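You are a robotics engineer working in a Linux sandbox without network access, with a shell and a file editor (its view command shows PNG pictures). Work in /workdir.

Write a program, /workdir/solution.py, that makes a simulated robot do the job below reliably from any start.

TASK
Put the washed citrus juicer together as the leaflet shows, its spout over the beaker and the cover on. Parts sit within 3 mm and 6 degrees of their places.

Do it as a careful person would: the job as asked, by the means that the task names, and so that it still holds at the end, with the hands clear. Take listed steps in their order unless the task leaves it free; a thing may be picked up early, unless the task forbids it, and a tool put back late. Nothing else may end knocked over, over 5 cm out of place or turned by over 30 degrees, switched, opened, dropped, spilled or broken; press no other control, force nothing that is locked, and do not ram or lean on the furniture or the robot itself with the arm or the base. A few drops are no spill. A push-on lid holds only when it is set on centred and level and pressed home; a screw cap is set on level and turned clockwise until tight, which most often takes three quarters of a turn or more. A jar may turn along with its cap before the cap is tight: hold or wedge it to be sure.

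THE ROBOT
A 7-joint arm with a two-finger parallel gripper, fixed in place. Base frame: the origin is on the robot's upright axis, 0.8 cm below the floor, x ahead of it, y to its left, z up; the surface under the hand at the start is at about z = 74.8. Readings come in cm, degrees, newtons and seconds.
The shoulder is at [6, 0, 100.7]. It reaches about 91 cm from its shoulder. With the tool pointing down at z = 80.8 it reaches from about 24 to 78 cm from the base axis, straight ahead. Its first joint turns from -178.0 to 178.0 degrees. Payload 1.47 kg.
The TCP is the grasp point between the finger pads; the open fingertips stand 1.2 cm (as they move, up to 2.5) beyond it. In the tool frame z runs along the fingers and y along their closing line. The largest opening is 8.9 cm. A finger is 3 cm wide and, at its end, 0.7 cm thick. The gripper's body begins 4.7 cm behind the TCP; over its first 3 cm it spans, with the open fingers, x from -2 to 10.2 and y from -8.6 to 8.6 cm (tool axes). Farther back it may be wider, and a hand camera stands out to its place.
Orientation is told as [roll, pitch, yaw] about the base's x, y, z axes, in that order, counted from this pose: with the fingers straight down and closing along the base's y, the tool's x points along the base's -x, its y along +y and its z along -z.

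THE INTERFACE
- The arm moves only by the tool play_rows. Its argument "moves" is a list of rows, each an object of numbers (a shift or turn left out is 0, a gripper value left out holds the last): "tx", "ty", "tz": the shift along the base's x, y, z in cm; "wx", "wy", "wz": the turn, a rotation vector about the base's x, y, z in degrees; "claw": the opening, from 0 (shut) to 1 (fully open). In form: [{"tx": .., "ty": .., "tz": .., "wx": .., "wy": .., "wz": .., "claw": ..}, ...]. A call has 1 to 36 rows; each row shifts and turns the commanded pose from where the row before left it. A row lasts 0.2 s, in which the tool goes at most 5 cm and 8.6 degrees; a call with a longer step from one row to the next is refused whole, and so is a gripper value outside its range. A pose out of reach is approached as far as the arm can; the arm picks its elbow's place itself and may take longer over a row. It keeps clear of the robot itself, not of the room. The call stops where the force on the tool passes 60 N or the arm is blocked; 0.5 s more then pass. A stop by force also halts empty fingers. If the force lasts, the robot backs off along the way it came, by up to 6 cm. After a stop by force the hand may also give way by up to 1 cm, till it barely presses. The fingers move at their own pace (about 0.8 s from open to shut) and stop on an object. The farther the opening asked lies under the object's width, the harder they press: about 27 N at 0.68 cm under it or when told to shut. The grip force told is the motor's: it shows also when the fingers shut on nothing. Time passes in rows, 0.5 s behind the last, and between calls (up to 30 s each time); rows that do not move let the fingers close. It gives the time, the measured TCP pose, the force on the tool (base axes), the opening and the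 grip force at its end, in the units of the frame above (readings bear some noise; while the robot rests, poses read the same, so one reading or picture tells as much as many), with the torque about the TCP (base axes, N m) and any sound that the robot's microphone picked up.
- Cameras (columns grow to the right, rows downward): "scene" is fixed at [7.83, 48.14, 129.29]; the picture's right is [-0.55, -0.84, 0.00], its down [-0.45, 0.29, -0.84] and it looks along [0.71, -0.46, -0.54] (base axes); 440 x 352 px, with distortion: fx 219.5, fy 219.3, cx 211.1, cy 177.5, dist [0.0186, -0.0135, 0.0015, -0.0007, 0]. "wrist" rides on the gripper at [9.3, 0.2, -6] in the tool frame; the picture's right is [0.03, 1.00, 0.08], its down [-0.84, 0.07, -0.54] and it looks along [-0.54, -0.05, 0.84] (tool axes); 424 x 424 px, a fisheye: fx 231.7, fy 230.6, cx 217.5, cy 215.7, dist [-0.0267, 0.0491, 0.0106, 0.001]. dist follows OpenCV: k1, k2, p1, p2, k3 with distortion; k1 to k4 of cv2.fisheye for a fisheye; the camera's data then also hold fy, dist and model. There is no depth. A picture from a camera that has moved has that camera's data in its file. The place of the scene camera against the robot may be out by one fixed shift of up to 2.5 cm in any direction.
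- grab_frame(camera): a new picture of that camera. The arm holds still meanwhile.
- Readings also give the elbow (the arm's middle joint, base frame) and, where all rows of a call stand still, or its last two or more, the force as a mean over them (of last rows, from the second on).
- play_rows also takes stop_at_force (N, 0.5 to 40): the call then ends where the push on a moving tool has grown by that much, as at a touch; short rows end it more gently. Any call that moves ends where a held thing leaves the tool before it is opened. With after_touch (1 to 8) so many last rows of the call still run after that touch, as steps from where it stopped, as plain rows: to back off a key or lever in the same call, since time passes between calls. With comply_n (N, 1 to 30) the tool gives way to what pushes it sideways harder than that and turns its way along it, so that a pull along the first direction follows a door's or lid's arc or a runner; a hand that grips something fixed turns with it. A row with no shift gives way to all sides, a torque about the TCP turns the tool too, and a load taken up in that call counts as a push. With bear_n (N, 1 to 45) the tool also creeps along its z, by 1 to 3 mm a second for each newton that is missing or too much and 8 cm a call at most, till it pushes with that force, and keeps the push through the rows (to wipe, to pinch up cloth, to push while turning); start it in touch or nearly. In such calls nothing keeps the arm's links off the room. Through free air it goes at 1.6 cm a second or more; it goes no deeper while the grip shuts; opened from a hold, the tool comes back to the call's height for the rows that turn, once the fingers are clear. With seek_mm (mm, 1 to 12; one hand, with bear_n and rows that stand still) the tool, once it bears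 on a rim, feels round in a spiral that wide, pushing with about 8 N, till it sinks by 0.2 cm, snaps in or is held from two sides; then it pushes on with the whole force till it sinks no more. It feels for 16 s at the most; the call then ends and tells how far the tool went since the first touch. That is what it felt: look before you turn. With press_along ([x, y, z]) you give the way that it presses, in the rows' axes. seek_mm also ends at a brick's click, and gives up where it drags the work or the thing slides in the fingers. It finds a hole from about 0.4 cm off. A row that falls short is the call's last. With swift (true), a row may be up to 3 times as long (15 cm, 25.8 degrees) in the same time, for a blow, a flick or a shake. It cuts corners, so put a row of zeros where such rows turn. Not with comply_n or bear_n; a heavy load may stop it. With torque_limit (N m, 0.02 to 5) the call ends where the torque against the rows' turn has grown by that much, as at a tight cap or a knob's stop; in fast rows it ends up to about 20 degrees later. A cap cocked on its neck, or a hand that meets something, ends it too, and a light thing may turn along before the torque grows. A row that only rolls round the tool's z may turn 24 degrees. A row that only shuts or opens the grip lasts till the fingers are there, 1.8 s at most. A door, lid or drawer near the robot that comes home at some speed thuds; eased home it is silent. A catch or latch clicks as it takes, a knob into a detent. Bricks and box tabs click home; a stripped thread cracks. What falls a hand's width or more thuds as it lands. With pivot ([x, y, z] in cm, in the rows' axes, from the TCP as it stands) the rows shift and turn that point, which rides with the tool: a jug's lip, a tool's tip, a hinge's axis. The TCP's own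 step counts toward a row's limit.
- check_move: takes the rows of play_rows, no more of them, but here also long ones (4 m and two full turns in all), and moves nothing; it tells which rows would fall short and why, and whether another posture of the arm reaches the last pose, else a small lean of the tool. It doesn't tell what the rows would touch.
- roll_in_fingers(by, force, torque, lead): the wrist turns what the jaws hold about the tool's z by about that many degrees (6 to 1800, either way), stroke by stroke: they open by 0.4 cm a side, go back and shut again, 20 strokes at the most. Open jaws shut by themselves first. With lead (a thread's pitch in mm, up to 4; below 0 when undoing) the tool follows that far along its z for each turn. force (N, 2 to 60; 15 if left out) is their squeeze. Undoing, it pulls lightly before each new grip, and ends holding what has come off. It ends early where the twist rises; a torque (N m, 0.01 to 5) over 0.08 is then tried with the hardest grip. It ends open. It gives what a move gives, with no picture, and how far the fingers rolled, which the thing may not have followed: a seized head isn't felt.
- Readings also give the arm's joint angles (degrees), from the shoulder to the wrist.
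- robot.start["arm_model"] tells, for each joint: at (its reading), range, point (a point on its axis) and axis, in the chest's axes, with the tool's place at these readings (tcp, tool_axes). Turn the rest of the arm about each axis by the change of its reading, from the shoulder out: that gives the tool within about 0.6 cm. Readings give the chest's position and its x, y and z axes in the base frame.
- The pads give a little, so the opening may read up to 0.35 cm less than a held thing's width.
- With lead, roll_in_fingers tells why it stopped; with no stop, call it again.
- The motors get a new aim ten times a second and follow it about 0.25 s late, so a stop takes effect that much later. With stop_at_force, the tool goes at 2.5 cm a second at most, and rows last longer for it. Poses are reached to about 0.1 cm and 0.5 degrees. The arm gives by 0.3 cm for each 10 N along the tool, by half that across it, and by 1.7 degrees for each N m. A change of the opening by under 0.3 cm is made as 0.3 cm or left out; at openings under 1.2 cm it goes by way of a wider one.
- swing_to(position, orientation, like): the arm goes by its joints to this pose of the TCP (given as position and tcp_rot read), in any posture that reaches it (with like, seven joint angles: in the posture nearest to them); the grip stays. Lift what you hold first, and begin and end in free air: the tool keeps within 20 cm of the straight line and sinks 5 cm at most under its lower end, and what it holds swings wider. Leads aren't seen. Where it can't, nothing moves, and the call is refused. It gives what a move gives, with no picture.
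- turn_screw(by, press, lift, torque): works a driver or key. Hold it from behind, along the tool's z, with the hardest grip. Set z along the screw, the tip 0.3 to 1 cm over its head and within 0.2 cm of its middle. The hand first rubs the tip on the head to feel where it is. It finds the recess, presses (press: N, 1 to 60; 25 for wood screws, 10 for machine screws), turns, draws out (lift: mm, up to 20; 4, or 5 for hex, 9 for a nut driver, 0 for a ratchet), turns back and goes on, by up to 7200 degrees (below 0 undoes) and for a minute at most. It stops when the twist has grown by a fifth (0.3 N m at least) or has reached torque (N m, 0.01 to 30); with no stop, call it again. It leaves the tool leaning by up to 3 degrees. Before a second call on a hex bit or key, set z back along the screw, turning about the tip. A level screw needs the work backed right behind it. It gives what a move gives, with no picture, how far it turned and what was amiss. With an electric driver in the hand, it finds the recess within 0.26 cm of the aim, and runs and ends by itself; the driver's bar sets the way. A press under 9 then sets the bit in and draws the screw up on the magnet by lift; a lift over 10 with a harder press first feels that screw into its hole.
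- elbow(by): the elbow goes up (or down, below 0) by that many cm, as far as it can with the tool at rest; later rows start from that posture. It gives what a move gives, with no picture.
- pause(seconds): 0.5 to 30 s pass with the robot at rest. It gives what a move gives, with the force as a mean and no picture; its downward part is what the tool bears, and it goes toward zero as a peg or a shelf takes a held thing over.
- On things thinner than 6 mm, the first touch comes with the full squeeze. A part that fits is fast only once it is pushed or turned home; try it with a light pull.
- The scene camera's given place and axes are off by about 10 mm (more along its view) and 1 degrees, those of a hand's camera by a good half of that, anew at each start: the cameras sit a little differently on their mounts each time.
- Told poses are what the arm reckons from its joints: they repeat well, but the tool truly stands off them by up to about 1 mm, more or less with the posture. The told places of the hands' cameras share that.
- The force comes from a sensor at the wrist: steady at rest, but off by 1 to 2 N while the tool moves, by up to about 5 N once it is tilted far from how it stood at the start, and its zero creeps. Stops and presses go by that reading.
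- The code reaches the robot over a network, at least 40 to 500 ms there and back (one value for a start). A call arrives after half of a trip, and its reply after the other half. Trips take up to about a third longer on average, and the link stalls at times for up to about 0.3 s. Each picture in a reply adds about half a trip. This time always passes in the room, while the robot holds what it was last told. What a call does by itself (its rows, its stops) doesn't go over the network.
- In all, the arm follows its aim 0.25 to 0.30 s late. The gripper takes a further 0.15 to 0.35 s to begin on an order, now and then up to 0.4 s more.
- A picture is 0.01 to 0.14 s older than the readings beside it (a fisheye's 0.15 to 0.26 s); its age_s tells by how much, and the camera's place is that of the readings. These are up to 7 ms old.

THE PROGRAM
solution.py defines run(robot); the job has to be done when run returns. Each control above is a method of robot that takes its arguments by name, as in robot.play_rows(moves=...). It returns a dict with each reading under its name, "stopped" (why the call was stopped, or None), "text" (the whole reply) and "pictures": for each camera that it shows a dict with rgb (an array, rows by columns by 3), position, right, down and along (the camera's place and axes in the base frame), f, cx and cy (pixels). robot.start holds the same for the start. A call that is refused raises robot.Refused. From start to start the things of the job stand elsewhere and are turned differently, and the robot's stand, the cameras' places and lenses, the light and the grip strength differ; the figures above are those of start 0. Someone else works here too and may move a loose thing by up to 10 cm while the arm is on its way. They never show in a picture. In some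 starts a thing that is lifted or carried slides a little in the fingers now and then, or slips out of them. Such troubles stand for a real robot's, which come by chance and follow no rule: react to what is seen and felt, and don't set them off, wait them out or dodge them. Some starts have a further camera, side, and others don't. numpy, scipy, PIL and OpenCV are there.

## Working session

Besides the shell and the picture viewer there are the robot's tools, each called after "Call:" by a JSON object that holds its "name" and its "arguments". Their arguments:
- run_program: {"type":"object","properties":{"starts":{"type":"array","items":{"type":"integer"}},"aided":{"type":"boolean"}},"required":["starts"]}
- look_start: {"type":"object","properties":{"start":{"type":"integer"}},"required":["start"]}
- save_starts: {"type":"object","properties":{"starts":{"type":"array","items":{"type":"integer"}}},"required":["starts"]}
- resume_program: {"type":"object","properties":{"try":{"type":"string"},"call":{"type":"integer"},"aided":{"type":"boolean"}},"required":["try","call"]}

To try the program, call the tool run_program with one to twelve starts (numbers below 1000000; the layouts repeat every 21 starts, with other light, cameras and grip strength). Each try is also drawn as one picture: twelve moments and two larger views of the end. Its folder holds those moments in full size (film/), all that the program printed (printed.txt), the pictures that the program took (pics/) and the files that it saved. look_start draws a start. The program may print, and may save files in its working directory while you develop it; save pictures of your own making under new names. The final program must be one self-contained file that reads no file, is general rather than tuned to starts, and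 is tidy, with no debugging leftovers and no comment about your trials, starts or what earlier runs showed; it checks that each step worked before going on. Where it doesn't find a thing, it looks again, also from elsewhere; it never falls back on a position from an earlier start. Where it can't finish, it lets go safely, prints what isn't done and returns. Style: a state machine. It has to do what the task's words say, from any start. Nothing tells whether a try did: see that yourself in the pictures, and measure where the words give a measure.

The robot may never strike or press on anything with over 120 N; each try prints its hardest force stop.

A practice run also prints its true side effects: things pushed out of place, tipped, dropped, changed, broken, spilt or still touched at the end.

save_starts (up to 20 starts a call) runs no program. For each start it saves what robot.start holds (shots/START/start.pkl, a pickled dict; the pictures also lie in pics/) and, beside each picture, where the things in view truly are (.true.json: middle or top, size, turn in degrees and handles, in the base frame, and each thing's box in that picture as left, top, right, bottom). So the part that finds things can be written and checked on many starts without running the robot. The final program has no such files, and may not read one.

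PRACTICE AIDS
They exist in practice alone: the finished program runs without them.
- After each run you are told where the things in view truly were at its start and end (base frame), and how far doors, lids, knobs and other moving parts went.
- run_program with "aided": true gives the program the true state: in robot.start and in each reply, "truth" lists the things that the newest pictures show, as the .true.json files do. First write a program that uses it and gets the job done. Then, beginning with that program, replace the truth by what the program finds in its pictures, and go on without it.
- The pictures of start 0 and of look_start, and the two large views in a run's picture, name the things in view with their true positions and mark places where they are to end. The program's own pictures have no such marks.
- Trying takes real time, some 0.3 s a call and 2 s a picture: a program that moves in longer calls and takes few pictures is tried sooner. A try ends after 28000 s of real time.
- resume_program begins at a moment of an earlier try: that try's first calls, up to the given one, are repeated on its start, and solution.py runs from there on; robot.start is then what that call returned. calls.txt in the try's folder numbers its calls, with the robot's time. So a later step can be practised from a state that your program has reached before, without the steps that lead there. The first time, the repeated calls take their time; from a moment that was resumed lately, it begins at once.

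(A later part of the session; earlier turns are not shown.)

View /workdir/v/a.png

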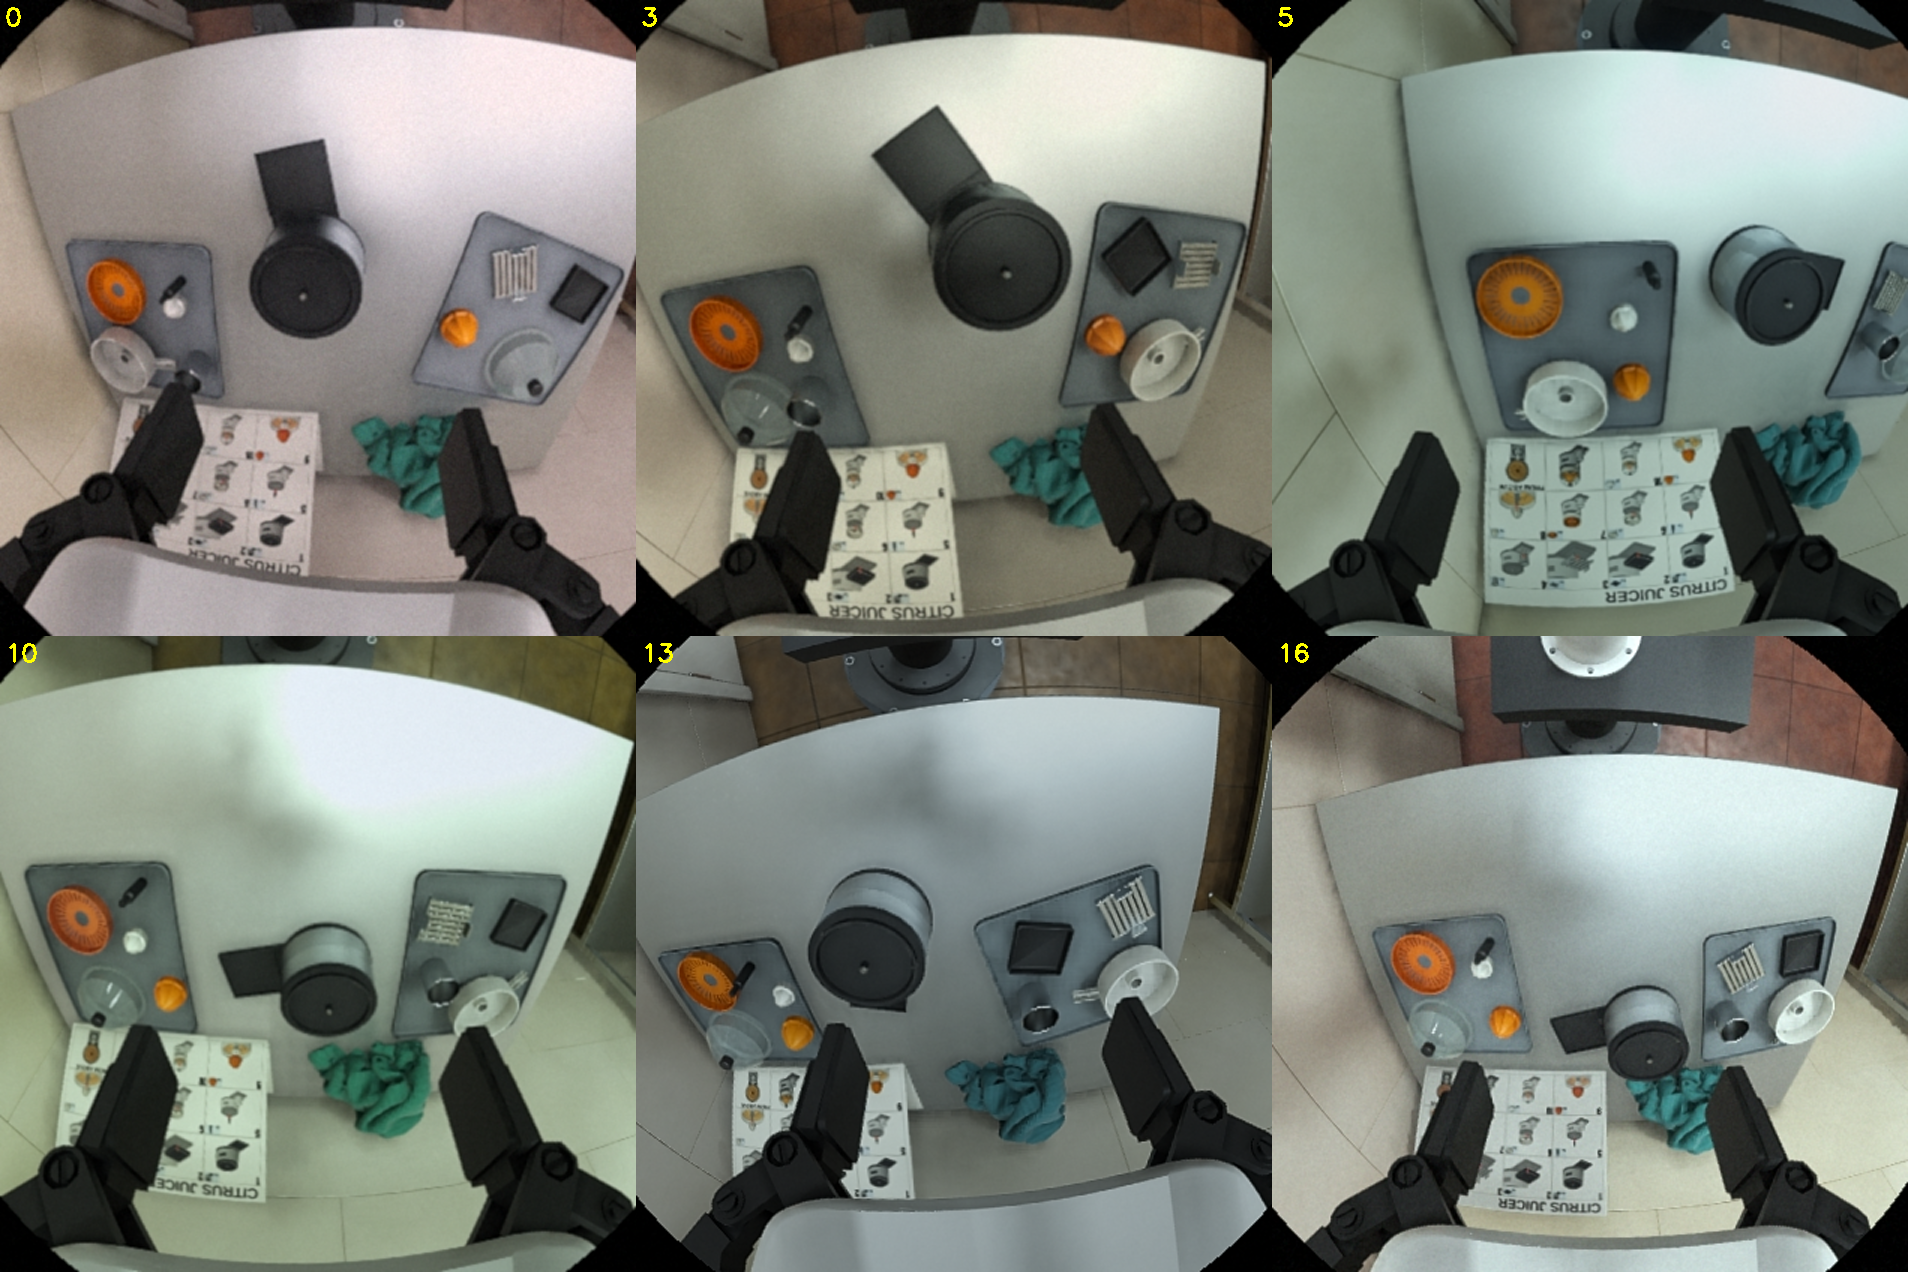

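View /workdir/v/b.png

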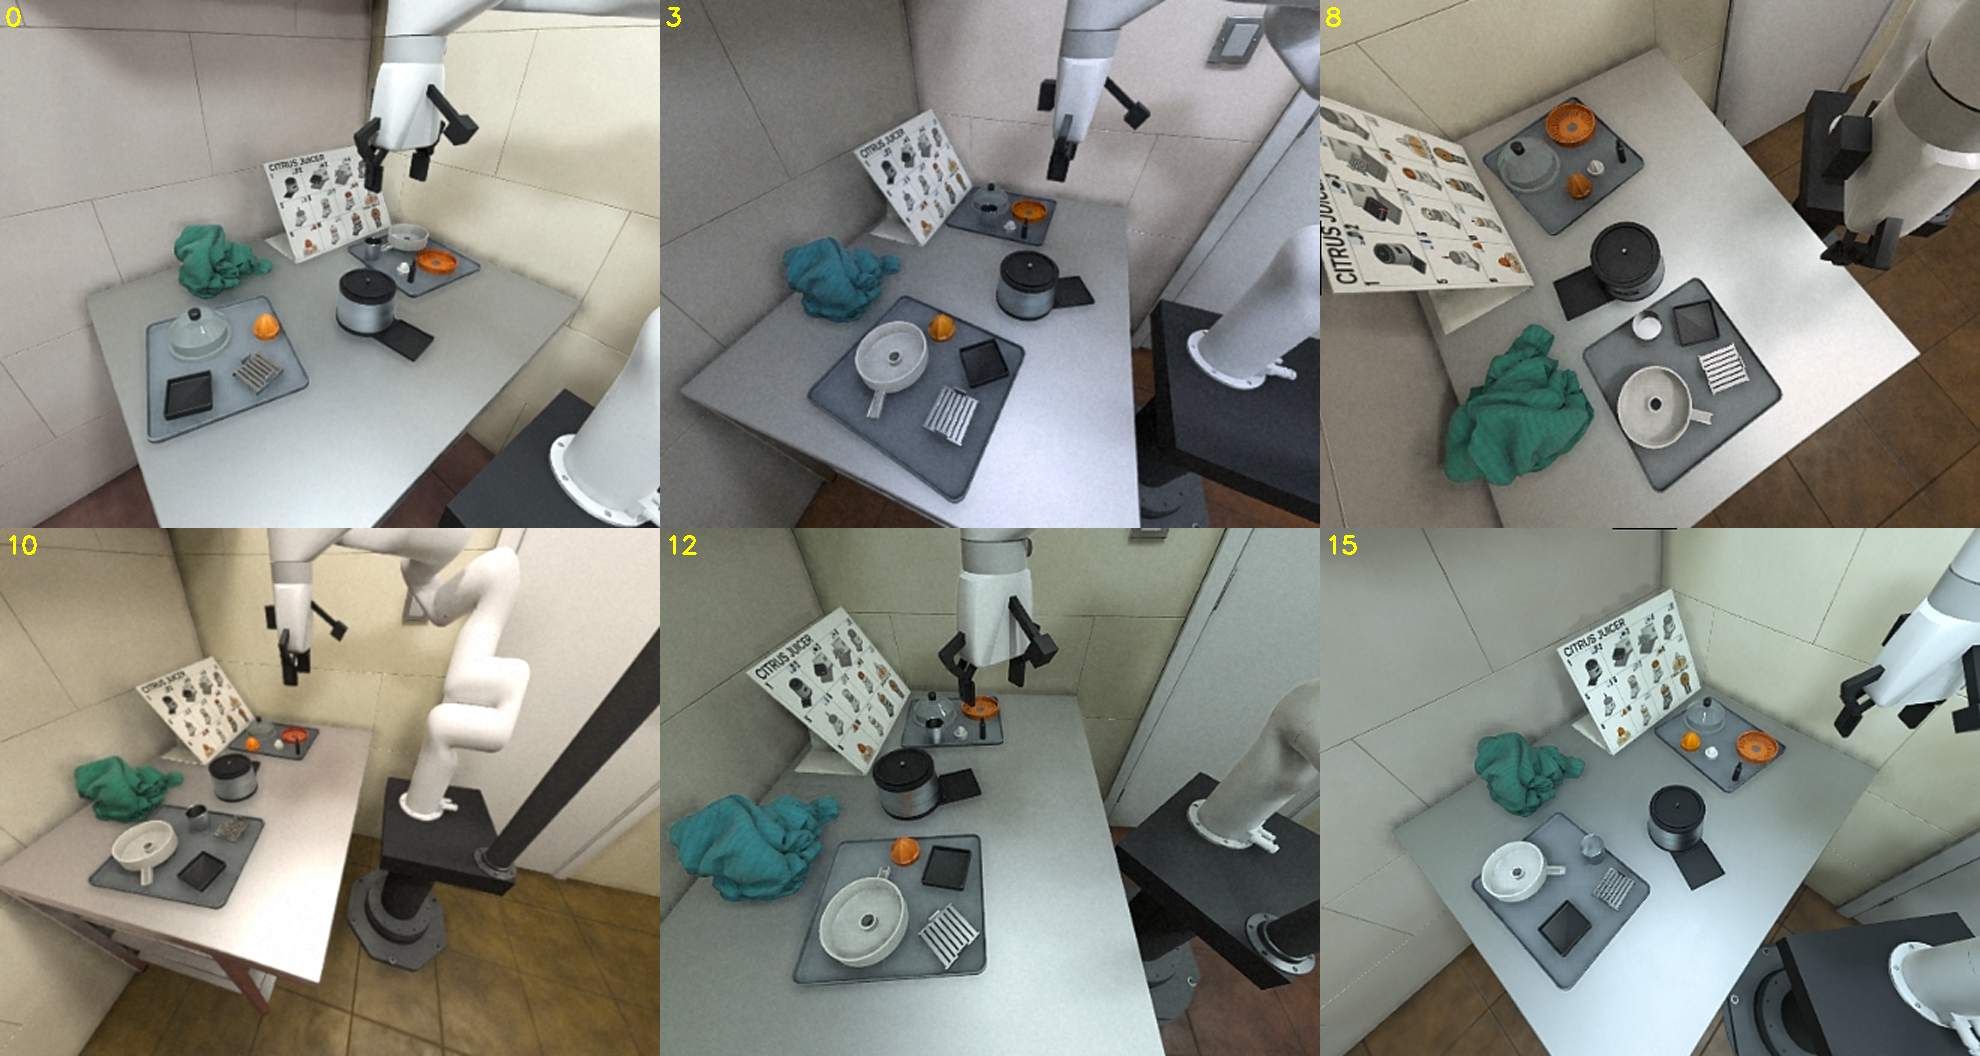

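```bash
cd /workdir; cat > tools/base.py <<'E'
import numpy as np, cv2, pickle, json, time
from scipy.spatial.transform import Rotation as Rot
R0=np.diag([-1.,1.,-1.])
def rot_of(rpy): return Rot.from_euler('xyz',rpy,degrees=True).as_matrix()@R0
def rpy_of(R): return Rot.from_matrix(R@R0).as_euler('xyz',degrees=True)
def Rz(a): return Rot.from_euler('z',a,degrees=True).as_matrix()
def Ry(a): return Rot.from_euler('y',a,degrees=True).as_matrix()
def Rx(a): return Rot.from_euler('x',a,degrees=True).as_matrix()
def wrap(a,p=360.): return (a+p/2)%p-p/2
class Cam:
    def __init__(s,p):
        s.rgb=p.get('rgb'); s.o=np.array(p['position'],float)
        R=np.array([p['right'],p['down'],p['along']],float)
        u,_,vt=np.linalg.svd(R); s.R=u@vt
        s.f=np.array([p['f'],p.get('fy',p['f'])]); s.c=np.array([p['cx'],p['cy']])
        s.d=np.array(p.get('dist',[0]*5),float); s.fish=p.get('model')=='fisheye'
    def proj(s,P):
        q=(np.asarray(P,float)-s.o)@s.R.T
        if s.fish:
            r=np.hypot(q[...,0],q[...,1])+1e-12; t=np.arctan2(r,q[...,2]); t2=t*t;d=s.d
            td=t*(1+t2*(d[0]+t2*(d[1]+t2*(d[2]+t2*d[3]))))
            return q[...,:2]*(td/r)[...,None]*s.f+s.c
        x=q[...,0]/q[...,2];y=q[...,1]/q[...,2];r2=x*x+y*y;k1,k2,p1,p2,k3=s.d
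        k=1+r2*(k1+r2*(k2+r2*k3))
        return np.stack([x*k+2*p1*x*y+p2*(r2+2*x*x),y*k+p1*(r2+2*y*y)+2*p2*x*y],-1)*s.f+s.c
    def ray(s,uv):
        uv=np.asarray(uv,float); m=(uv-s.c)/s.f
        if s.fish:
            td=np.hypot(m[...,0],m[...,1])+1e-12;t=td.copy();d=s.d
            for _ in range(12):
                t2=t*t
                t=t-(t*(1+t2*(d[0]+t2*(d[1]+t2*(d[2]+t2*d[3]))))-td)/(1+t2*(3*d[0]+t2*(5*d[1]+t2*(7*d[2]+9*t2*d[3]))))
            q=np.concatenate([m*(np.sin(t)/td)[...,None],np.cos(t)[...,None]],-1)
        else:
            n=cv2.undistortPoints(m.reshape(-1,1,2),np.eye(3),s.d).reshape(m.shape)
            q=np.concatenate([n,np.ones_like(n[...,:1])],-1);q/=np.linalg.norm(q,axis=-1,keepdims=True)
        return q@s.R
    def onz(s,uv,z):
        r=s.ray(uv); return s.o+r*((z-s.o[2])/r[...,2])[...,None]
def triang(cams,uvs):
    A=np.zeros((3,3));b=np.zeros(3)
    for c,uv in zip(cams,uvs):
        r=c.ray(uv);M=np.eye(3)-np.outer(r,r);A+=M;b+=M@c.o
    return np.linalg.solve(A,b)
E
python3 -c "
import sys;sys.path.insert(0,'tools')
from base import *
for s,pts,z in [(5,[(1487-1272,440),(1718-1272,430)],73.5),(0,[(122,400),(318,412)],74.8),(10,[(72,1025-636),(265,1040-636)],74.4),(16,[(1425-1272,1067-636),(1606-1272,1072-636)],73.4)]:
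    d=pickle.load(open(f'shots/{s}/start.pkl','rb'))
    c=Cam(d['pictures']['wrist'])
    print(s,c.onz(np.array(pts)/1.5,z))
d=pickle.load(open(f'shots/0/start.pkl','rb'))
c=Cam(d['pictures']['scene']);print(c.onz(np.array([(298,261)])/1.5,74.8))
for z in (95,100,105): print(c.onz(np.array([(263,163)])/1.5,z))
"

```

```text
5 [[ 84.63583747 -41.2238357   73.5       ]
 [ 83.36301777   1.95384237  73.5       ]]
0 [[ 86.02941088 -36.63450659  74.8       ]
 [ 81.07053659   6.90836738  74.8       ]]
10 [[ 85.64953782 -47.38510065  74.4       ]
 [ 85.04233105  -3.34567257  74.4       ]]
16 [[ 85.22737611 -38.70646681  73.4       ]
 [ 82.26630404   4.76211711  73.4       ]]
[[85.40320746  4.18123159 74.8       ]]
[[126.13824754  -5.06007175  95.        ]]
[[108.88711783   2.69730238 100.        ]]
[[ 91.63598812  10.4546765  105.        ]]
```

```bash
cd /workdir; cat > tools/mv.py <<'E'
class Arm:
    def __init__(s,robot):
        s.r=robot; s.last=robot.start; s.p=np.array(s.last['position'],float); s.R=rot_of(s.last['tcp_rot']); s.log=[]
        s.truth={}; s.upd(s.last)
    def upd(s,r):
        if 'position' in r: s.last=r
        t=r.get('truth')
        if t:
            if isinstance(t,dict): t=t.get('things',[])
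            for x in t: s.truth[x['name']]=x
        return r
    def rows(s,p,R,step=4.5,ang=8.):
        d=np.array(p,float)-s.p; w=Rot.from_matrix(R@s.R.T).as_rotvec(degrees=True)
        n=max(1,int(np.ceil(max(np.linalg.norm(d)/step,np.linalg.norm(w)/ang))))
        return [dict(tx=d[0]/n,ty=d[1]/n,tz=d[2]/n,wx=w[0]/n,wy=w[1]/n,wz=w[2]/n) for _ in range(n)]
    def sync(s):
        s.p=np.array(s.last['position'],float); s.R=rot_of(s.last['tcp_rot'])
    def go(s,p,R=None,claw=None,step=4.5,ang=8.,**kw):
        s.sync()
        if R is None: R=s.R
        rows=s.rows(p,R,step,ang)
        if claw is not None: rows[0]['claw']=claw
        for i in range(0,len(rows),36):
            r=s.upd(s.r.play_rows(moves=[{k:float(v) for k,v in x.items()} for x in rows[i:i+36]],**kw))
            if r['stopped']: print('STOP',r['stopped']);break
        s.sync()
        e=np.linalg.norm(s.p-p)
        if e>0.3 and not kw: print('short',p,r['text'])
        return r
    def swing(s,p,R,**kw):
        r=s.upd(s.r.swing_to(position=[float(x) for x in p],orientation=[float(x) for x in rpy_of(R)],**kw)); s.sync(); return r
    def pic(s,tag,cam='wrist'):
        r=s.upd(s.r.grab_frame(camera=cam))
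        s.log.append(dict(tag=tag,cam=cam,pic=r['pictures'][cam],pos=s.last['position'],rot=s.last['tcp_rot'],grip=s.last['grip_width'],truth=dict(s.truth)))
        return Cam(r['pictures'][cam])
    def save(s): pickle.dump(s.log,open('log.pkl','wb'))
E
cat > tools/e1.py <<'E'
def run(robot):
    a=Arm(robot)
    print(robot.start.keys()); print(robot.start.get('truth'))
    print([x for x in dir(robot) if not x.startswith('_')])
    r=a.go([60,-15,108],Ry(-20)@R0); print(r['text']); print(r.keys(), list(r['pictures']))
    a.pic('l0')
    print(robot.grab_frame(camera='scene').keys())
    for z in (112,100):
      for y in (-3,-15,-27):
        r=a.go([72,y,z],Ry(-45)@R0); print(r['joint angles'])
        a.pic('l')
    print(robot.check_move(moves=[dict(tx=30)])['text'])
    print(robot.check_move(moves=[dict(tx=-10)]))
    a.save()
E
cat tools/base.py tools/mv.py tools/e1.py > solution.py
```

```text
(no output)
```

Call:
{"name": "run_program", "arguments": {"starts": [0], "aided": true}}

```text
start 0: the program ran to its end; ended at 12 s after 17 calls; force stops 0; side effects: none; picture: runs/003_start0/film.png
truly, at the start (base frame, cm): juicer motor middle [47.5, 5.2, 80.4], turned -77.0 degrees; drip pan middle [52.6, 46.3, 76.0], turned -17.0 degrees; drip grid middle [50.5, 33.9, 76.5], turned -163.0 degrees; juice beaker middle [70.9, -13.4, 78.1], turned -11.0 degrees; drive shaft middle [55.8, -14.0, 78.6], turned 106.0 degrees; juice bowl middle [71.1, -26.3, 77.6], turned 171.0 degrees; pulp strainer middle [57.8, -26.8, 76.1], turned 172.0 degrees; small reamer middle [60.0, -15.5, 76.9], turned 142.0 degrees; large reamer middle [60.0, 27.5, 77.6], turned 30.0 degrees; dust cover middle [65.8, 40.3, 79.2], turned -61.0 degrees
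truly, at the end (base frame, cm): juicer motor middle [47.5, 5.2, 80.4], turned -77.0 degrees; drip pan middle [52.6, 46.3, 76.0], turned -17.0 degrees; drip grid middle [50.5, 33.9, 76.5], turned -163.0 degrees; juice beaker middle [70.9, -13.4, 78.1], turned -11.0 degrees; drive shaft middle [55.8, -14.0, 78.6], turned 106.0 degrees; juice bowl middle [71.1, -26.3, 77.6], turned 171.0 degrees; pulp strainer middle [57.8, -26.8, 76.1], turned 172.0 degrees; small reamer middle [60.0, -15.5, 76.9], turned 142.0 degrees; large reamer middle [60.0, 27.5, 77.6], turned 30.0 degrees; dust cover middle [65.8, 40.3, 79.2], turned -61.0 degrees; parts tray middle [64.1, -23.1, 75.5], turned -93.0 degrees; citrus juicer leaflet middle [92.0, -13.0, 88.1], turned -85.0 degrees
, 1.0]]
dict_keys(['stopped', 'text', 'time', 'position', 'tcp_rot', 'contact_force', 'torque', 'grip_width', 'gripper_force', 'joint angles', 'elbow', "joints allow a turn about the tool's z of", 'chest position', 'chest axes', 'truth', 'pictures']) []
dict_keys(['stopped', 'text', 'taken', 'truth', 'pictures'])
[106.1, -40.8, -88.2, 99.9, -66.0, 43.8, -143.7]
[99.6, -48.8, -87.8, 94.8, -63.2, 45.3, -159.1]
[99.3, -56.7, -89.0, 82.5, -59.8, 49.9, -175.8]
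[109.4, -44.7, -100.1, 108.6, -82.5, 33.3, -130.8]
[100.4, -52.5, -99.2, 104.3, -76.8, 32.3, -149.0]
[96.8, -61.9, -98.0, 93.8, -69.6, 36.5, -169.4]
would fall short: row 1 (row 1: joint 7 at its end (1 is at the shoulder); short by 19.9 cm and 0.0 degrees; no clear posture reaches the last pose from here)
{'stopped': None, 'text': 'every row is in reach', 'every row is in reach': '', 'truth': [{'name': 'juicer motor', 'centre': [47.5, 5.2, 80.4], 'size': [13.6, 22.2, 11.2], 'yaw': -77.0, 'tilt': 0, 'foot_top_z': [74.8, 86.0]}, {'name': 'drip pan', 'centre': [52.6, 46.3, 76.0], 'size': [7.7, 7.7, 1.7], 'yaw': -17.0, 'tilt': 0, 'foot_top_z': [75.2, 76.9]}, {'name': 'drip grid', 'centre': [50.5, 33.9, 76.5], 'size': [7.0, 7.0, 2.6], 'yaw': -163.0, 'tilt': 0, 'foot_top_z': [75.2, 77.8]}, {'name': 'juice beaker', 'centre': [70.9, -13.4, 78.1], 'size': [5.3, 5.3, 5.9], 'yaw': -11.0, 'tilt': 0, 'foot_top_z': [75.2, 81.0]}, {'name': 'drive shaft', 'centre': [55.8, -14.0, 78.6], 'size': [1.7, 1.7, 6.8], 'yaw': 106.0, 'tilt': 0, 'foot_top_z': [75.2, 82.0]}, {'name': 'juice bowl', 'centre': [71.1, -26.3, 77.6], 'size': [12.3, 16.2, 4.9], 'yaw': 171.0, 'tilt': 0, 'foot_top_z': [75.2, 80.1]}, {'name': 'pulp strainer', 'centre': [57.8, -26.8, 76.1], 'size': [11.4, 11.4, 1.8], 'yaw': 172.0, 'tilt': 0, 'foot_top_z': [75.2, 77.0]}, {'name': 'small reamer', 'centre': [60.0, -15.5, 76.9], 'size': [3.6, 3.6, 3.4], 'yaw': 142.0, 'tilt': 0, 'foot_top_z': [75.2, 78.6]}, {'name': 'large reamer', 'centre': [60.0, 27.5, 77.6], 'size': [5.5, 5.5, 4.9], 'yaw': 30.0, 'tilt': 0, 'foot_top_z': [75.2, 80.1]}, {'name': 'dust cover', 'centre': [65.8, 40.3, 79.2], 'size': [13.5, 13.5, 8.0], 'yaw': -61.0, 'tilt': 0, 'foot_top_z': [75.2, 83.2]}, {'name': 'parts tray', 'centre': [64.1, -23.1, 75.5], 'size':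 [28.0, 29.5, 1.3], 'yaw': -93.0, 'tilt': 0, 'foot_top_z': [74.8, 76.1]}, {'name': 'citrus juicer leaflet', 'centre': [92.0, -13.0, 88.1], 'size': [42.0, 19.3, 26.5], 'yaw': -85.0, 'tilt': 0, 'foot_top_z': [74.8, 101.3]}], 'pictures': {}}
```

```bash
cd /workdir; ls -R runs/003_start0 | head -60; cut -c1-400 runs/003_start0/printed.txt | head -30; cat runs/003_start0/calls.txt | cut -c1-200
cat > tools/show.py <<'E'
import sys,pickle,numpy as np,cv2,glob
L=pickle.load(open(glob.glob(f'runs/{sys.argv[1]}*/log.pkl')[0],'rb'))
sc=float(sys.argv[2]); nc=int(sys.argv[3]); sel=sys.argv[4:]
ims=[]
for i,e in enumerate(L):
    if sel and not (str(i) in sel or any(e['tag'].startswith(t) for t in sel if not t.isdigit())): continue
    im=e['pic']['rgb'][:,:,::-1]
    if e['cam']=='wrist': im=im[::-1,::-1]
    else: im=cv2.copyMakeBorder(im,0,100,0,0,0)[:424,8:432]
    im=cv2.resize(im,None,fx=sc,fy=sc,interpolation=cv2.INTER_CUBIC)
    cv2.putText(im,f"{i} {e['tag']}",(5,20),0,0.6,(0,255,255),2); ims.append(im)
while len(ims)%nc: ims.append(ims[0]*0)
cv2.imwrite('v/a.png',np.vstack([np.hstack(ims[i:i+nc]) for i in range(0,len(ims),nc)]))
E
python3 tools/show.py 003 1.5 3 1 2 3 4 5 6
```

```text
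runs/003_start0:
calls.txt
film
film.png
log.pkl
pics
printed.txt
solution.py

runs/003_start0/film:
00_0s.png
01_0s.png
02_2s.png
03_2s.png
04_2s.png
05_7s.png
06_7s.png
07_12s.png
08_12s.png
09_12s.png
10_12s.png
11_12s.png

runs/003_start0/pics:
000_scene.json
000_scene.png
000_wrist.json
000_wrist.png
002_wrist.json
002_wrist.png
003_scene.json
003_scene.png
005_wrist.json
005_wrist.png
007_wrist.json
007_wrist.png
009_wrist.json
009_wrist.png
012_wrist.json
012_wrist.png
014_wrist.json
014_wrist.png
016_wrist.json
016_wrist.png
dict_keys(['stopped', 'text', 'time', 'position', 'tcp_rot', 'contact_force', 'torque', 'grip_width', 'gripper_force', 'joint angles', 'elbow', 'chest position', 'chest axes', 'truth', 'pictures', 'arm_model'])
[{'name': 'juicer motor', 'centre': [47.5, 5.2, 80.4], 'size': [13.6, 22.2, 11.2], 'yaw': -77.0, 'tilt': 0, 'foot_top_z': [74.8, 86.0]}, {'name': 'drip pan', 'centre': [52.6, 46.3, 76.0], 'size': [7.7, 7.7, 1.7], 'yaw': -17.0, 'tilt': 0, 'foot_top_z': [75.2, 76.9]}, {'name': 'drip grid', 'centre': [50.5, 33.9, 76.5], 'size': [7.0, 7.0, 2.6], 'yaw': -163.0, 'tilt': 0, 'foot_top_z': [75.2, 77.8]}, {
['Refused', 'start']
time: 2.0
position: [60.0, -15.0, 107.97]
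tcp_rot: [0.1, -19.7, 0.3]
contact_force: [0.1, 0.4, 0.5]
torque: [-0.05, 0.04, -0.02]
grip_width: 8.88
gripper_force: 0.1
joint angles: [88.0, -45.3, -77.3, 100.2, -48.7, 72.6, -165.4]
elbow: [10.41, -20.21, 122.1]
joints allow a turn about the tool's z of: [360.0, -20.0]
chest position: [0.01, 0.02, 100.71]
chest axes: [[1.0, 0.0, 0.0], [0.0, 1.0, -0.0001], [0.0, 0.0001, 1.0]]
dict_keys(['stopped', 'text', 'time', 'position', 'tcp_rot', 'contact_force', 'torque', 'grip_width', 'gripper_force', 'joint angles', 'elbow', "joints allow a turn about the tool's z of", 'chest position', 'chest axes', 'truth', 'pictures']) []
dict_keys(['stopped', 'text', 'taken', 'truth', 'pictures'])
[106.1, -40.8, -88.2, 99.9, -66.0, 43.8, -143.7]
[99.6, -48.8, -87.8, 94.8, -63.2, 45.3, -159.1]
[99.3, -56.7, -89.0, 82.5, -59.8, 49.9, -175.8]
[109.4, -44.7, -100.1, 108.6, -82.5, 33.3, -130.8]
[100.4, -52.5, -99.2, 104.3, -76.8, 32.3, -149.0]
[96.8, -61.9, -98.0, 93.8, -69.6, 36.5, -169.4]
would fall short: row 1 (row 1: joint 7 at its end (1 is at the shoulder); short by 19.9 cm and 0.0 degrees; no clear posture reaches the last pose from here)
{'stopped': None, 'text': 'every row is in reach', 'every row is in reach': '', 'truth': [{'name': 'juicer motor', 'centre': [47.5, 5.2, 80.4], 'size': [13.6, 22.2, 11.2], 'yaw': -77.0, 'tilt': 0, 'foot_top_z': [74.8, 86.0]}, {'name': 'drip pan', 'centre': [52.6, 46.3, 76.0], 'size': [7.7, 7.7, 1.7], 'yaw': -17.0, 'tilt': 0, 'foot_top_z': [75.2, 76.9]}, {'name': 'drip grid', 'centre': [50.5, 33.9,
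1 2.0 s play_rows
2 2.1 s grab_frame
3 2.2 s grab_frame
4 3.6 s play_rows
5 3.7 s grab_frame
6 5.8 s play_rows
7 5.9 s grab_frame
8 7.1 s play_rows
9 7.2 s grab_frame
10 9.1 s play_rows
11 9.2 s grab_frame
12 10.5 s play_rows
13 10.6 s grab_frame
14 12.0 s play_rows
15 12.1 s grab_frame
16 12.2 s check_move
17 12.3 s check_move
```

View /workdir/v/a.png

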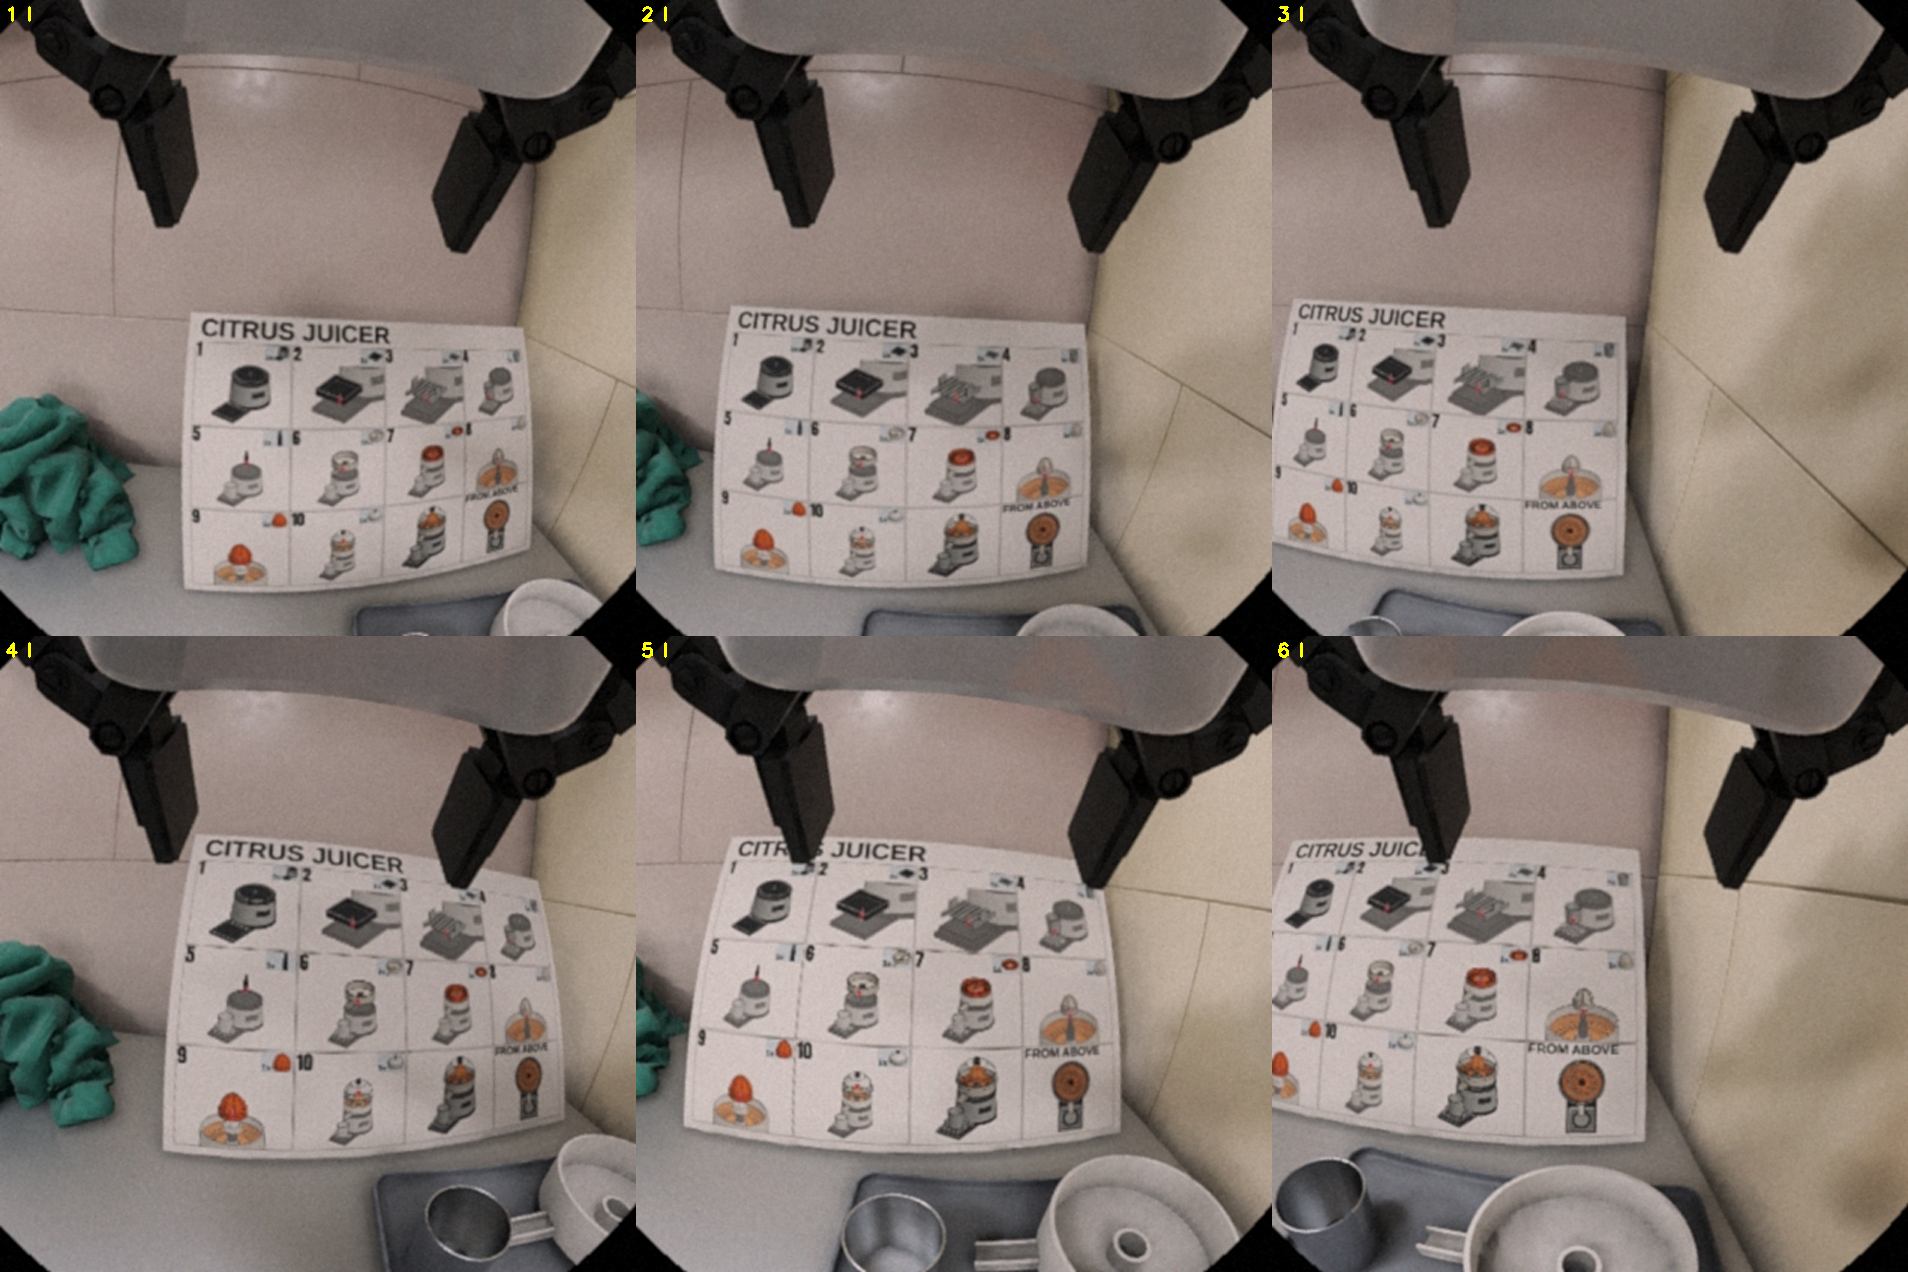

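View /workdir/runs/003_start0/film.png

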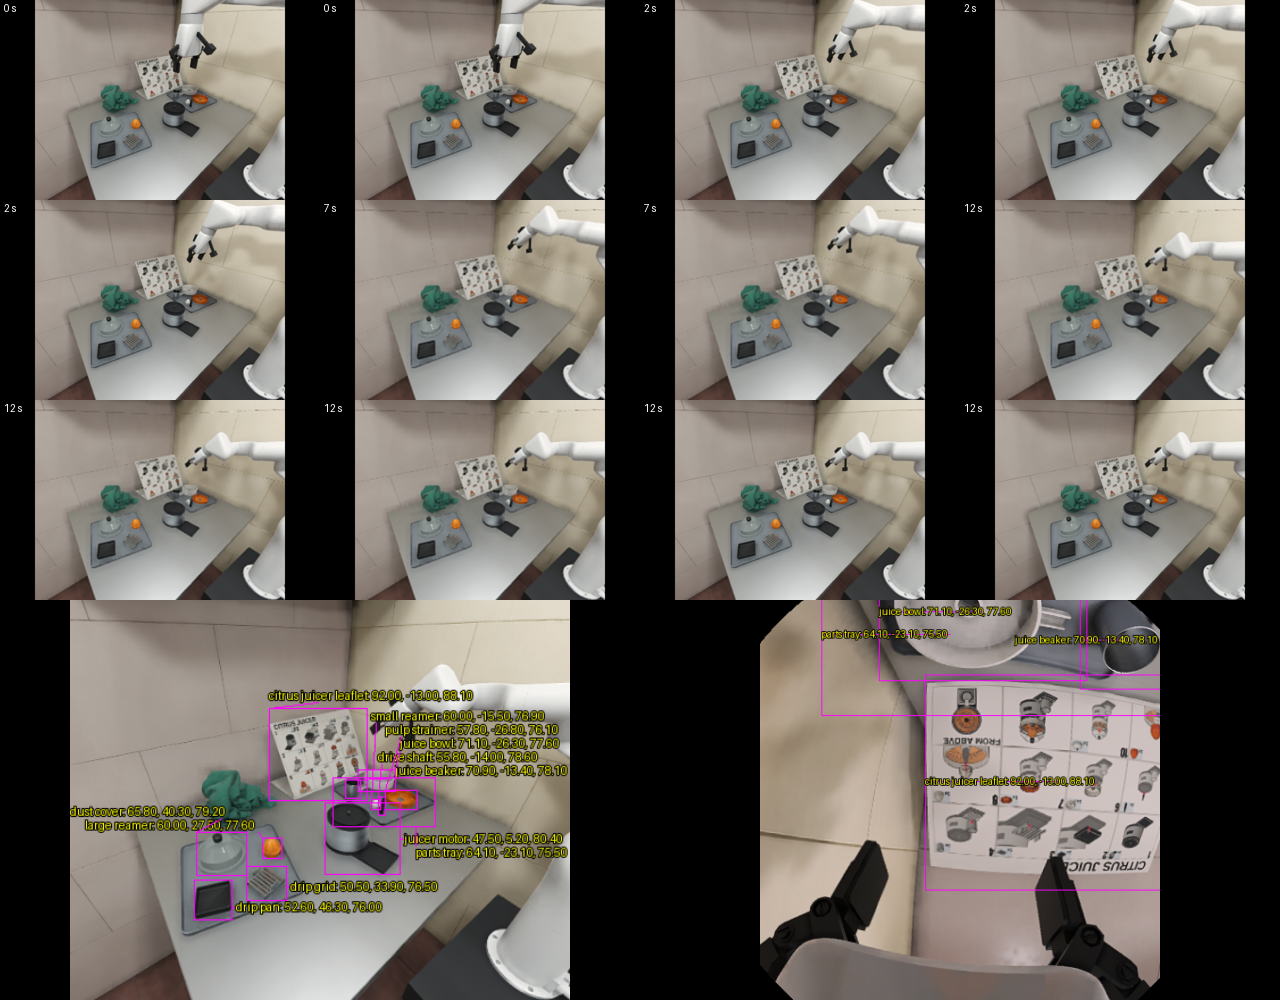

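```bash
cd /workdir; cat > tools/e1.py <<'E'
def run(robot):
    a=Arm(robot)
    a.swing([50,0,108],Ry(-20)@R0,like=[0,0,0,100,0,70,-170])
    print(a.last['joint angles'])
    n=np.array([np.cos(np.radians(5)),np.sin(np.radians(5)),0]); t=np.array([-n[1],n[0],0])
    B=np.array([92,-13,74.8])-9.65*n; up=n*0.454+np.array([0,0,.891]); nn=-n*.891+np.array([0,0,.454])
    a.go([68,0,105],Ry(-50)@R0)
    k=1
    for h,off,pit in ((25,5,-62),(18,4,-55),(12,4,-42)):
      for y in (15,5,-5,-15)[::k]:
        r=a.go(B+up*h+t*y+nn*off,Rz(3)@Ry(pit)@R0); print(r['joint angles'],r['position'])
        a.pic('l')
      k=-k
    a.go([68,0,105],Ry(-50)@R0)
    a.save()
E
cat tools/base.py tools/mv.py tools/e1.py > solution.py
```

```text
(no output)
```

Call:
{"name": "run_program", "arguments": {"starts": [0], "aided": true}}

```text
start 0: the program ran to its end; ended at 28 s after 27 calls; force stops 0; side effects: none; picture: runs/004_start0/film.png
truly, at the start (base frame, cm): juicer motor middle [47.5, 5.2, 80.4], turned -77.0 degrees; drip pan middle [52.6, 46.3, 76.0], turned -17.0 degrees; drip grid middle [50.5, 33.9, 76.5], turned -163.0 degrees; juice beaker middle [70.9, -13.4, 78.1], turned -11.0 degrees; drive shaft middle [55.8, -14.0, 78.6], turned 106.0 degrees; juice bowl middle [71.1, -26.3, 77.6], turned 171.0 degrees; pulp strainer middle [57.8, -26.8, 76.1], turned 172.0 degrees; small reamer middle [60.0, -15.5, 76.9], turned 142.0 degrees; large reamer middle [60.0, 27.5, 77.6], turned 30.0 degrees; dust cover middle [65.8, 40.3, 79.2], turned -61.0 degrees
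truly, at the end (base frame, cm): juicer motor middle [47.5, 5.2, 80.4], turned -77.0 degrees; drip pan middle [52.6, 46.3, 76.0], turned -17.0 degrees; drip grid middle [50.5, 33.9, 76.5], turned -163.0 degrees; juice beaker middle [70.9, -13.4, 78.1], turned -11.0 degrees; drive shaft middle [55.8, -14.0, 78.6], turned 106.0 degrees; juice bowl middle [71.1, -26.3, 77.6], turned 171.0 degrees; pulp strainer middle [57.8, -26.8, 76.1], turned 172.0 degrees; small reamer middle [60.0, -15.5, 76.9], turned 142.0 degrees; large reamer middle [60.0, 27.5, 77.6], turned 30.0 degrees; dust cover middle [65.8, 40.3, 79.2], turned -61.0 degrees; citrus juicer leaflet middle [92.0, -13.0, 88.1], turned -85.0 degrees; parts tray middle [64.1, -23.1, 75.5], turned -93.0 degrees; teal t-shirt middle [88.8, 28.7, 79.2], its own corners (two of the hem, then the upper outer ends) [[79.5, 27.0, 75.3], [89.7, 30.7, 75.0], [81.9, 15.2, 76.0], [81.4, 34.1, 74.9]], the middle of its top edge [100.2, 26.3, 75.2], 12% lying open
21.9, -170.0] [89.71, -18.07, 99.22]
short [ 90.56281975 -28.18303454  99.345     ] time: 11.1
position: [89.83, -20.45, 99.31]
tcp_rot: [0.2, -61.9, 2.9]
contact_force: [0.2, -0.5, 0.0]
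torque: [0.04, 0.02, 0.04]
grip_width: 8.88
gripper_force: 0.0
joint angles: [133.0, -85.8, -91.2, 52.2, -89.5, 29.7, -175.8]
elbow: [29.8, -17.8, 102.71]
out of reach, approached as far as the arm can: row 1 (row 1: joint 7 at its end (1 is at the shoulder); short by 1.2 cm and 0.0 degrees)
joints allow a turn about the tool's z of: [350.0, 0.0]
chest position: [0.01, 0.01, 100.71]
chest axes: [[1.0, -0.0001, 0.0], [0.0001, 1.0, 0.0], [0.0, 0.0, 1.0]]
[133.0, -85.8, -91.2, 52.2, -89.5, 29.7, -175.8] [89.83, -20.45, 99.31]
short [ 88.28452247 -28.38235973  92.654     ] time: 12.1
position: [89.77, -20.68, 99.02]
tcp_rot: [0.1, -62.0, 2.6]
contact_force: [0.5, -0.2, 0.3]
torque: [0.0, 0.07, 0.01]
grip_width: 8.88
gripper_force: 0.1
joint angles: [132.7, -85.9, -91.8, 52.4, -90.1, 29.2, -174.9]
elbow: [29.71, -17.89, 102.68]
out of reach, approached as far as the arm can: row 1 (row 1: joint 7 at its end (1 is at the shoulder); short by 3.0 cm and 2.0 degrees)
joints allow a turn about the tool's z of: [350.0, 0.0]
chest position: [0.01, 0.01, 100.71]
chest axes: [[1.0, 0.0, 0.0], [0.0, 1.0, 0.0], [0.0, 0.0, 1.0]]
[132.7, -85.9, -91.8, 52.4, -90.1, 29.2, -174.9] [89.77, -20.68, 99.02]
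[127.5, -85.3, -97.4, 63.2, -94.1, 31.4, -166.0] [87.32, -18.6, 92.67]
[129.5, -79.7, -101.9, 73.1, -104.8, 31.3, -145.1] [86.57, -8.56, 92.68]
[135.2, -75.7, -103.8, 78.5, -113.6, 35.0, -128.5] [85.7, 1.48, 92.64]
[134.7, -75.9, -104.7, 80.8, -101.7, 43.2, -136.3] [82.98, 1.24, 87.25]
[129.3, -78.4, -103.5, 75.6, -94.9, 41.8, -150.3] [83.83, -8.45, 87.43]
[127.1, -83.1, -100.7, 64.6, -86.8, 42.2, -168.6] [84.63, -18.84, 87.31]
short [ 85.57088812 -28.61977197  87.308     ] time: 24.4
position: [84.99, -22.15, 87.27]
tcp_rot: [0.3, -42.0, 2.8]
contact_force: [0.5, -0.1, 0.1]
torque: [0.0, 0.06, 0.0]
grip_width: 8.88
gripper_force: 0.0
joint angles: [127.5, -88.3, -93.3, 58.8, -89.6, 46.1, -175.5]
elbow: [28.01, -20.01, 101.29]
out of reach, approached as far as the arm can: row 2 (row 2: joint 7 at its end (1 is at the shoulder); short by 3.1 cm and 0.0 degrees)
joints allow a turn about the tool's z of: [350.0, 0.0]
chest position: [0.01, 0.01, 100.71]
chest axes: [[1.0, -0.0001, 0.0], [0.0001, 1.0, 0.0], [0.0, 0.0, 1.0]]
[127.5, -88.3, -93.3, 58.8, -89.6, 46.1, -175.5] [84.99, -22.15, 87.27]
```

```bash
cd /workdir; head -4 runs/004_start0/printed.txt; cat > tools/leaf.py <<'E'
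import sys;sys.path.insert(0,'tools')
from base import *
L=pickle.load(open('runs/004_start0/log.pkl','rb'))
n=np.array([np.cos(np.radians(5)),np.sin(np.radians(5)),0]); t=np.array([-n[1],n[0],0])
B=np.array([92,-13,74.8])-9.65*n; up=n*0.454+np.array([0,0,.891])
ims=[]
for e,(h,y) in zip(L,[(23,15),(23,5),(23,-5),(23,-15),(14,-15),(14,-5),(14,5),(14,15),(5,15),(5,5),(5,-5),(5,-15)]):
    best=None
    u=np.linspace(6,-6,480);v=np.linspace(5.5,-5.5,440)
    P=B+up*(h+v)[:,None,None]+t*(y+u)[None,:,None]
    if (h,y)==(14,-15): e=L[11]
    c=Cam(e['pic']);uv=c.proj(P).astype(np.float32)
    ims.append(((-h,-y),cv2.remap(c.rgb[:,:,::-1].copy(),uv[...,0],uv[...,1],cv2.INTER_CUBIC)))
ims=[i for _,i in sorted(ims,key=lambda x:x[0])]
cv2.imwrite('v/a.png',np.clip(np.vstack([np.hstack(ims[i:i+4]) for i in (0,4,8)])*1.3,0,255))
E
python3 tools/leaf.py
```

```text
[20.9, -24.3, -17.4, 127.4, -10.0, 56.3, -172.4]
[142.5, -63.5, -118.2, 71.0, -104.5, 21.9, -123.2] [87.99, 1.78, 99.34]
[136.2, -68.8, -114.9, 66.4, -93.2, 19.0, -142.8] [88.83, -8.16, 99.43]
[133.4, -77.8, -106.4, 56.2, -79.4, 21.9, -170.0] [89.71, -18.07, 99.22][ WARN:0@0.432] global loadsave.cpp:1063 imwrite_ Unsupported depth image for selected encoder is fallbacked to CV_8U.
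```

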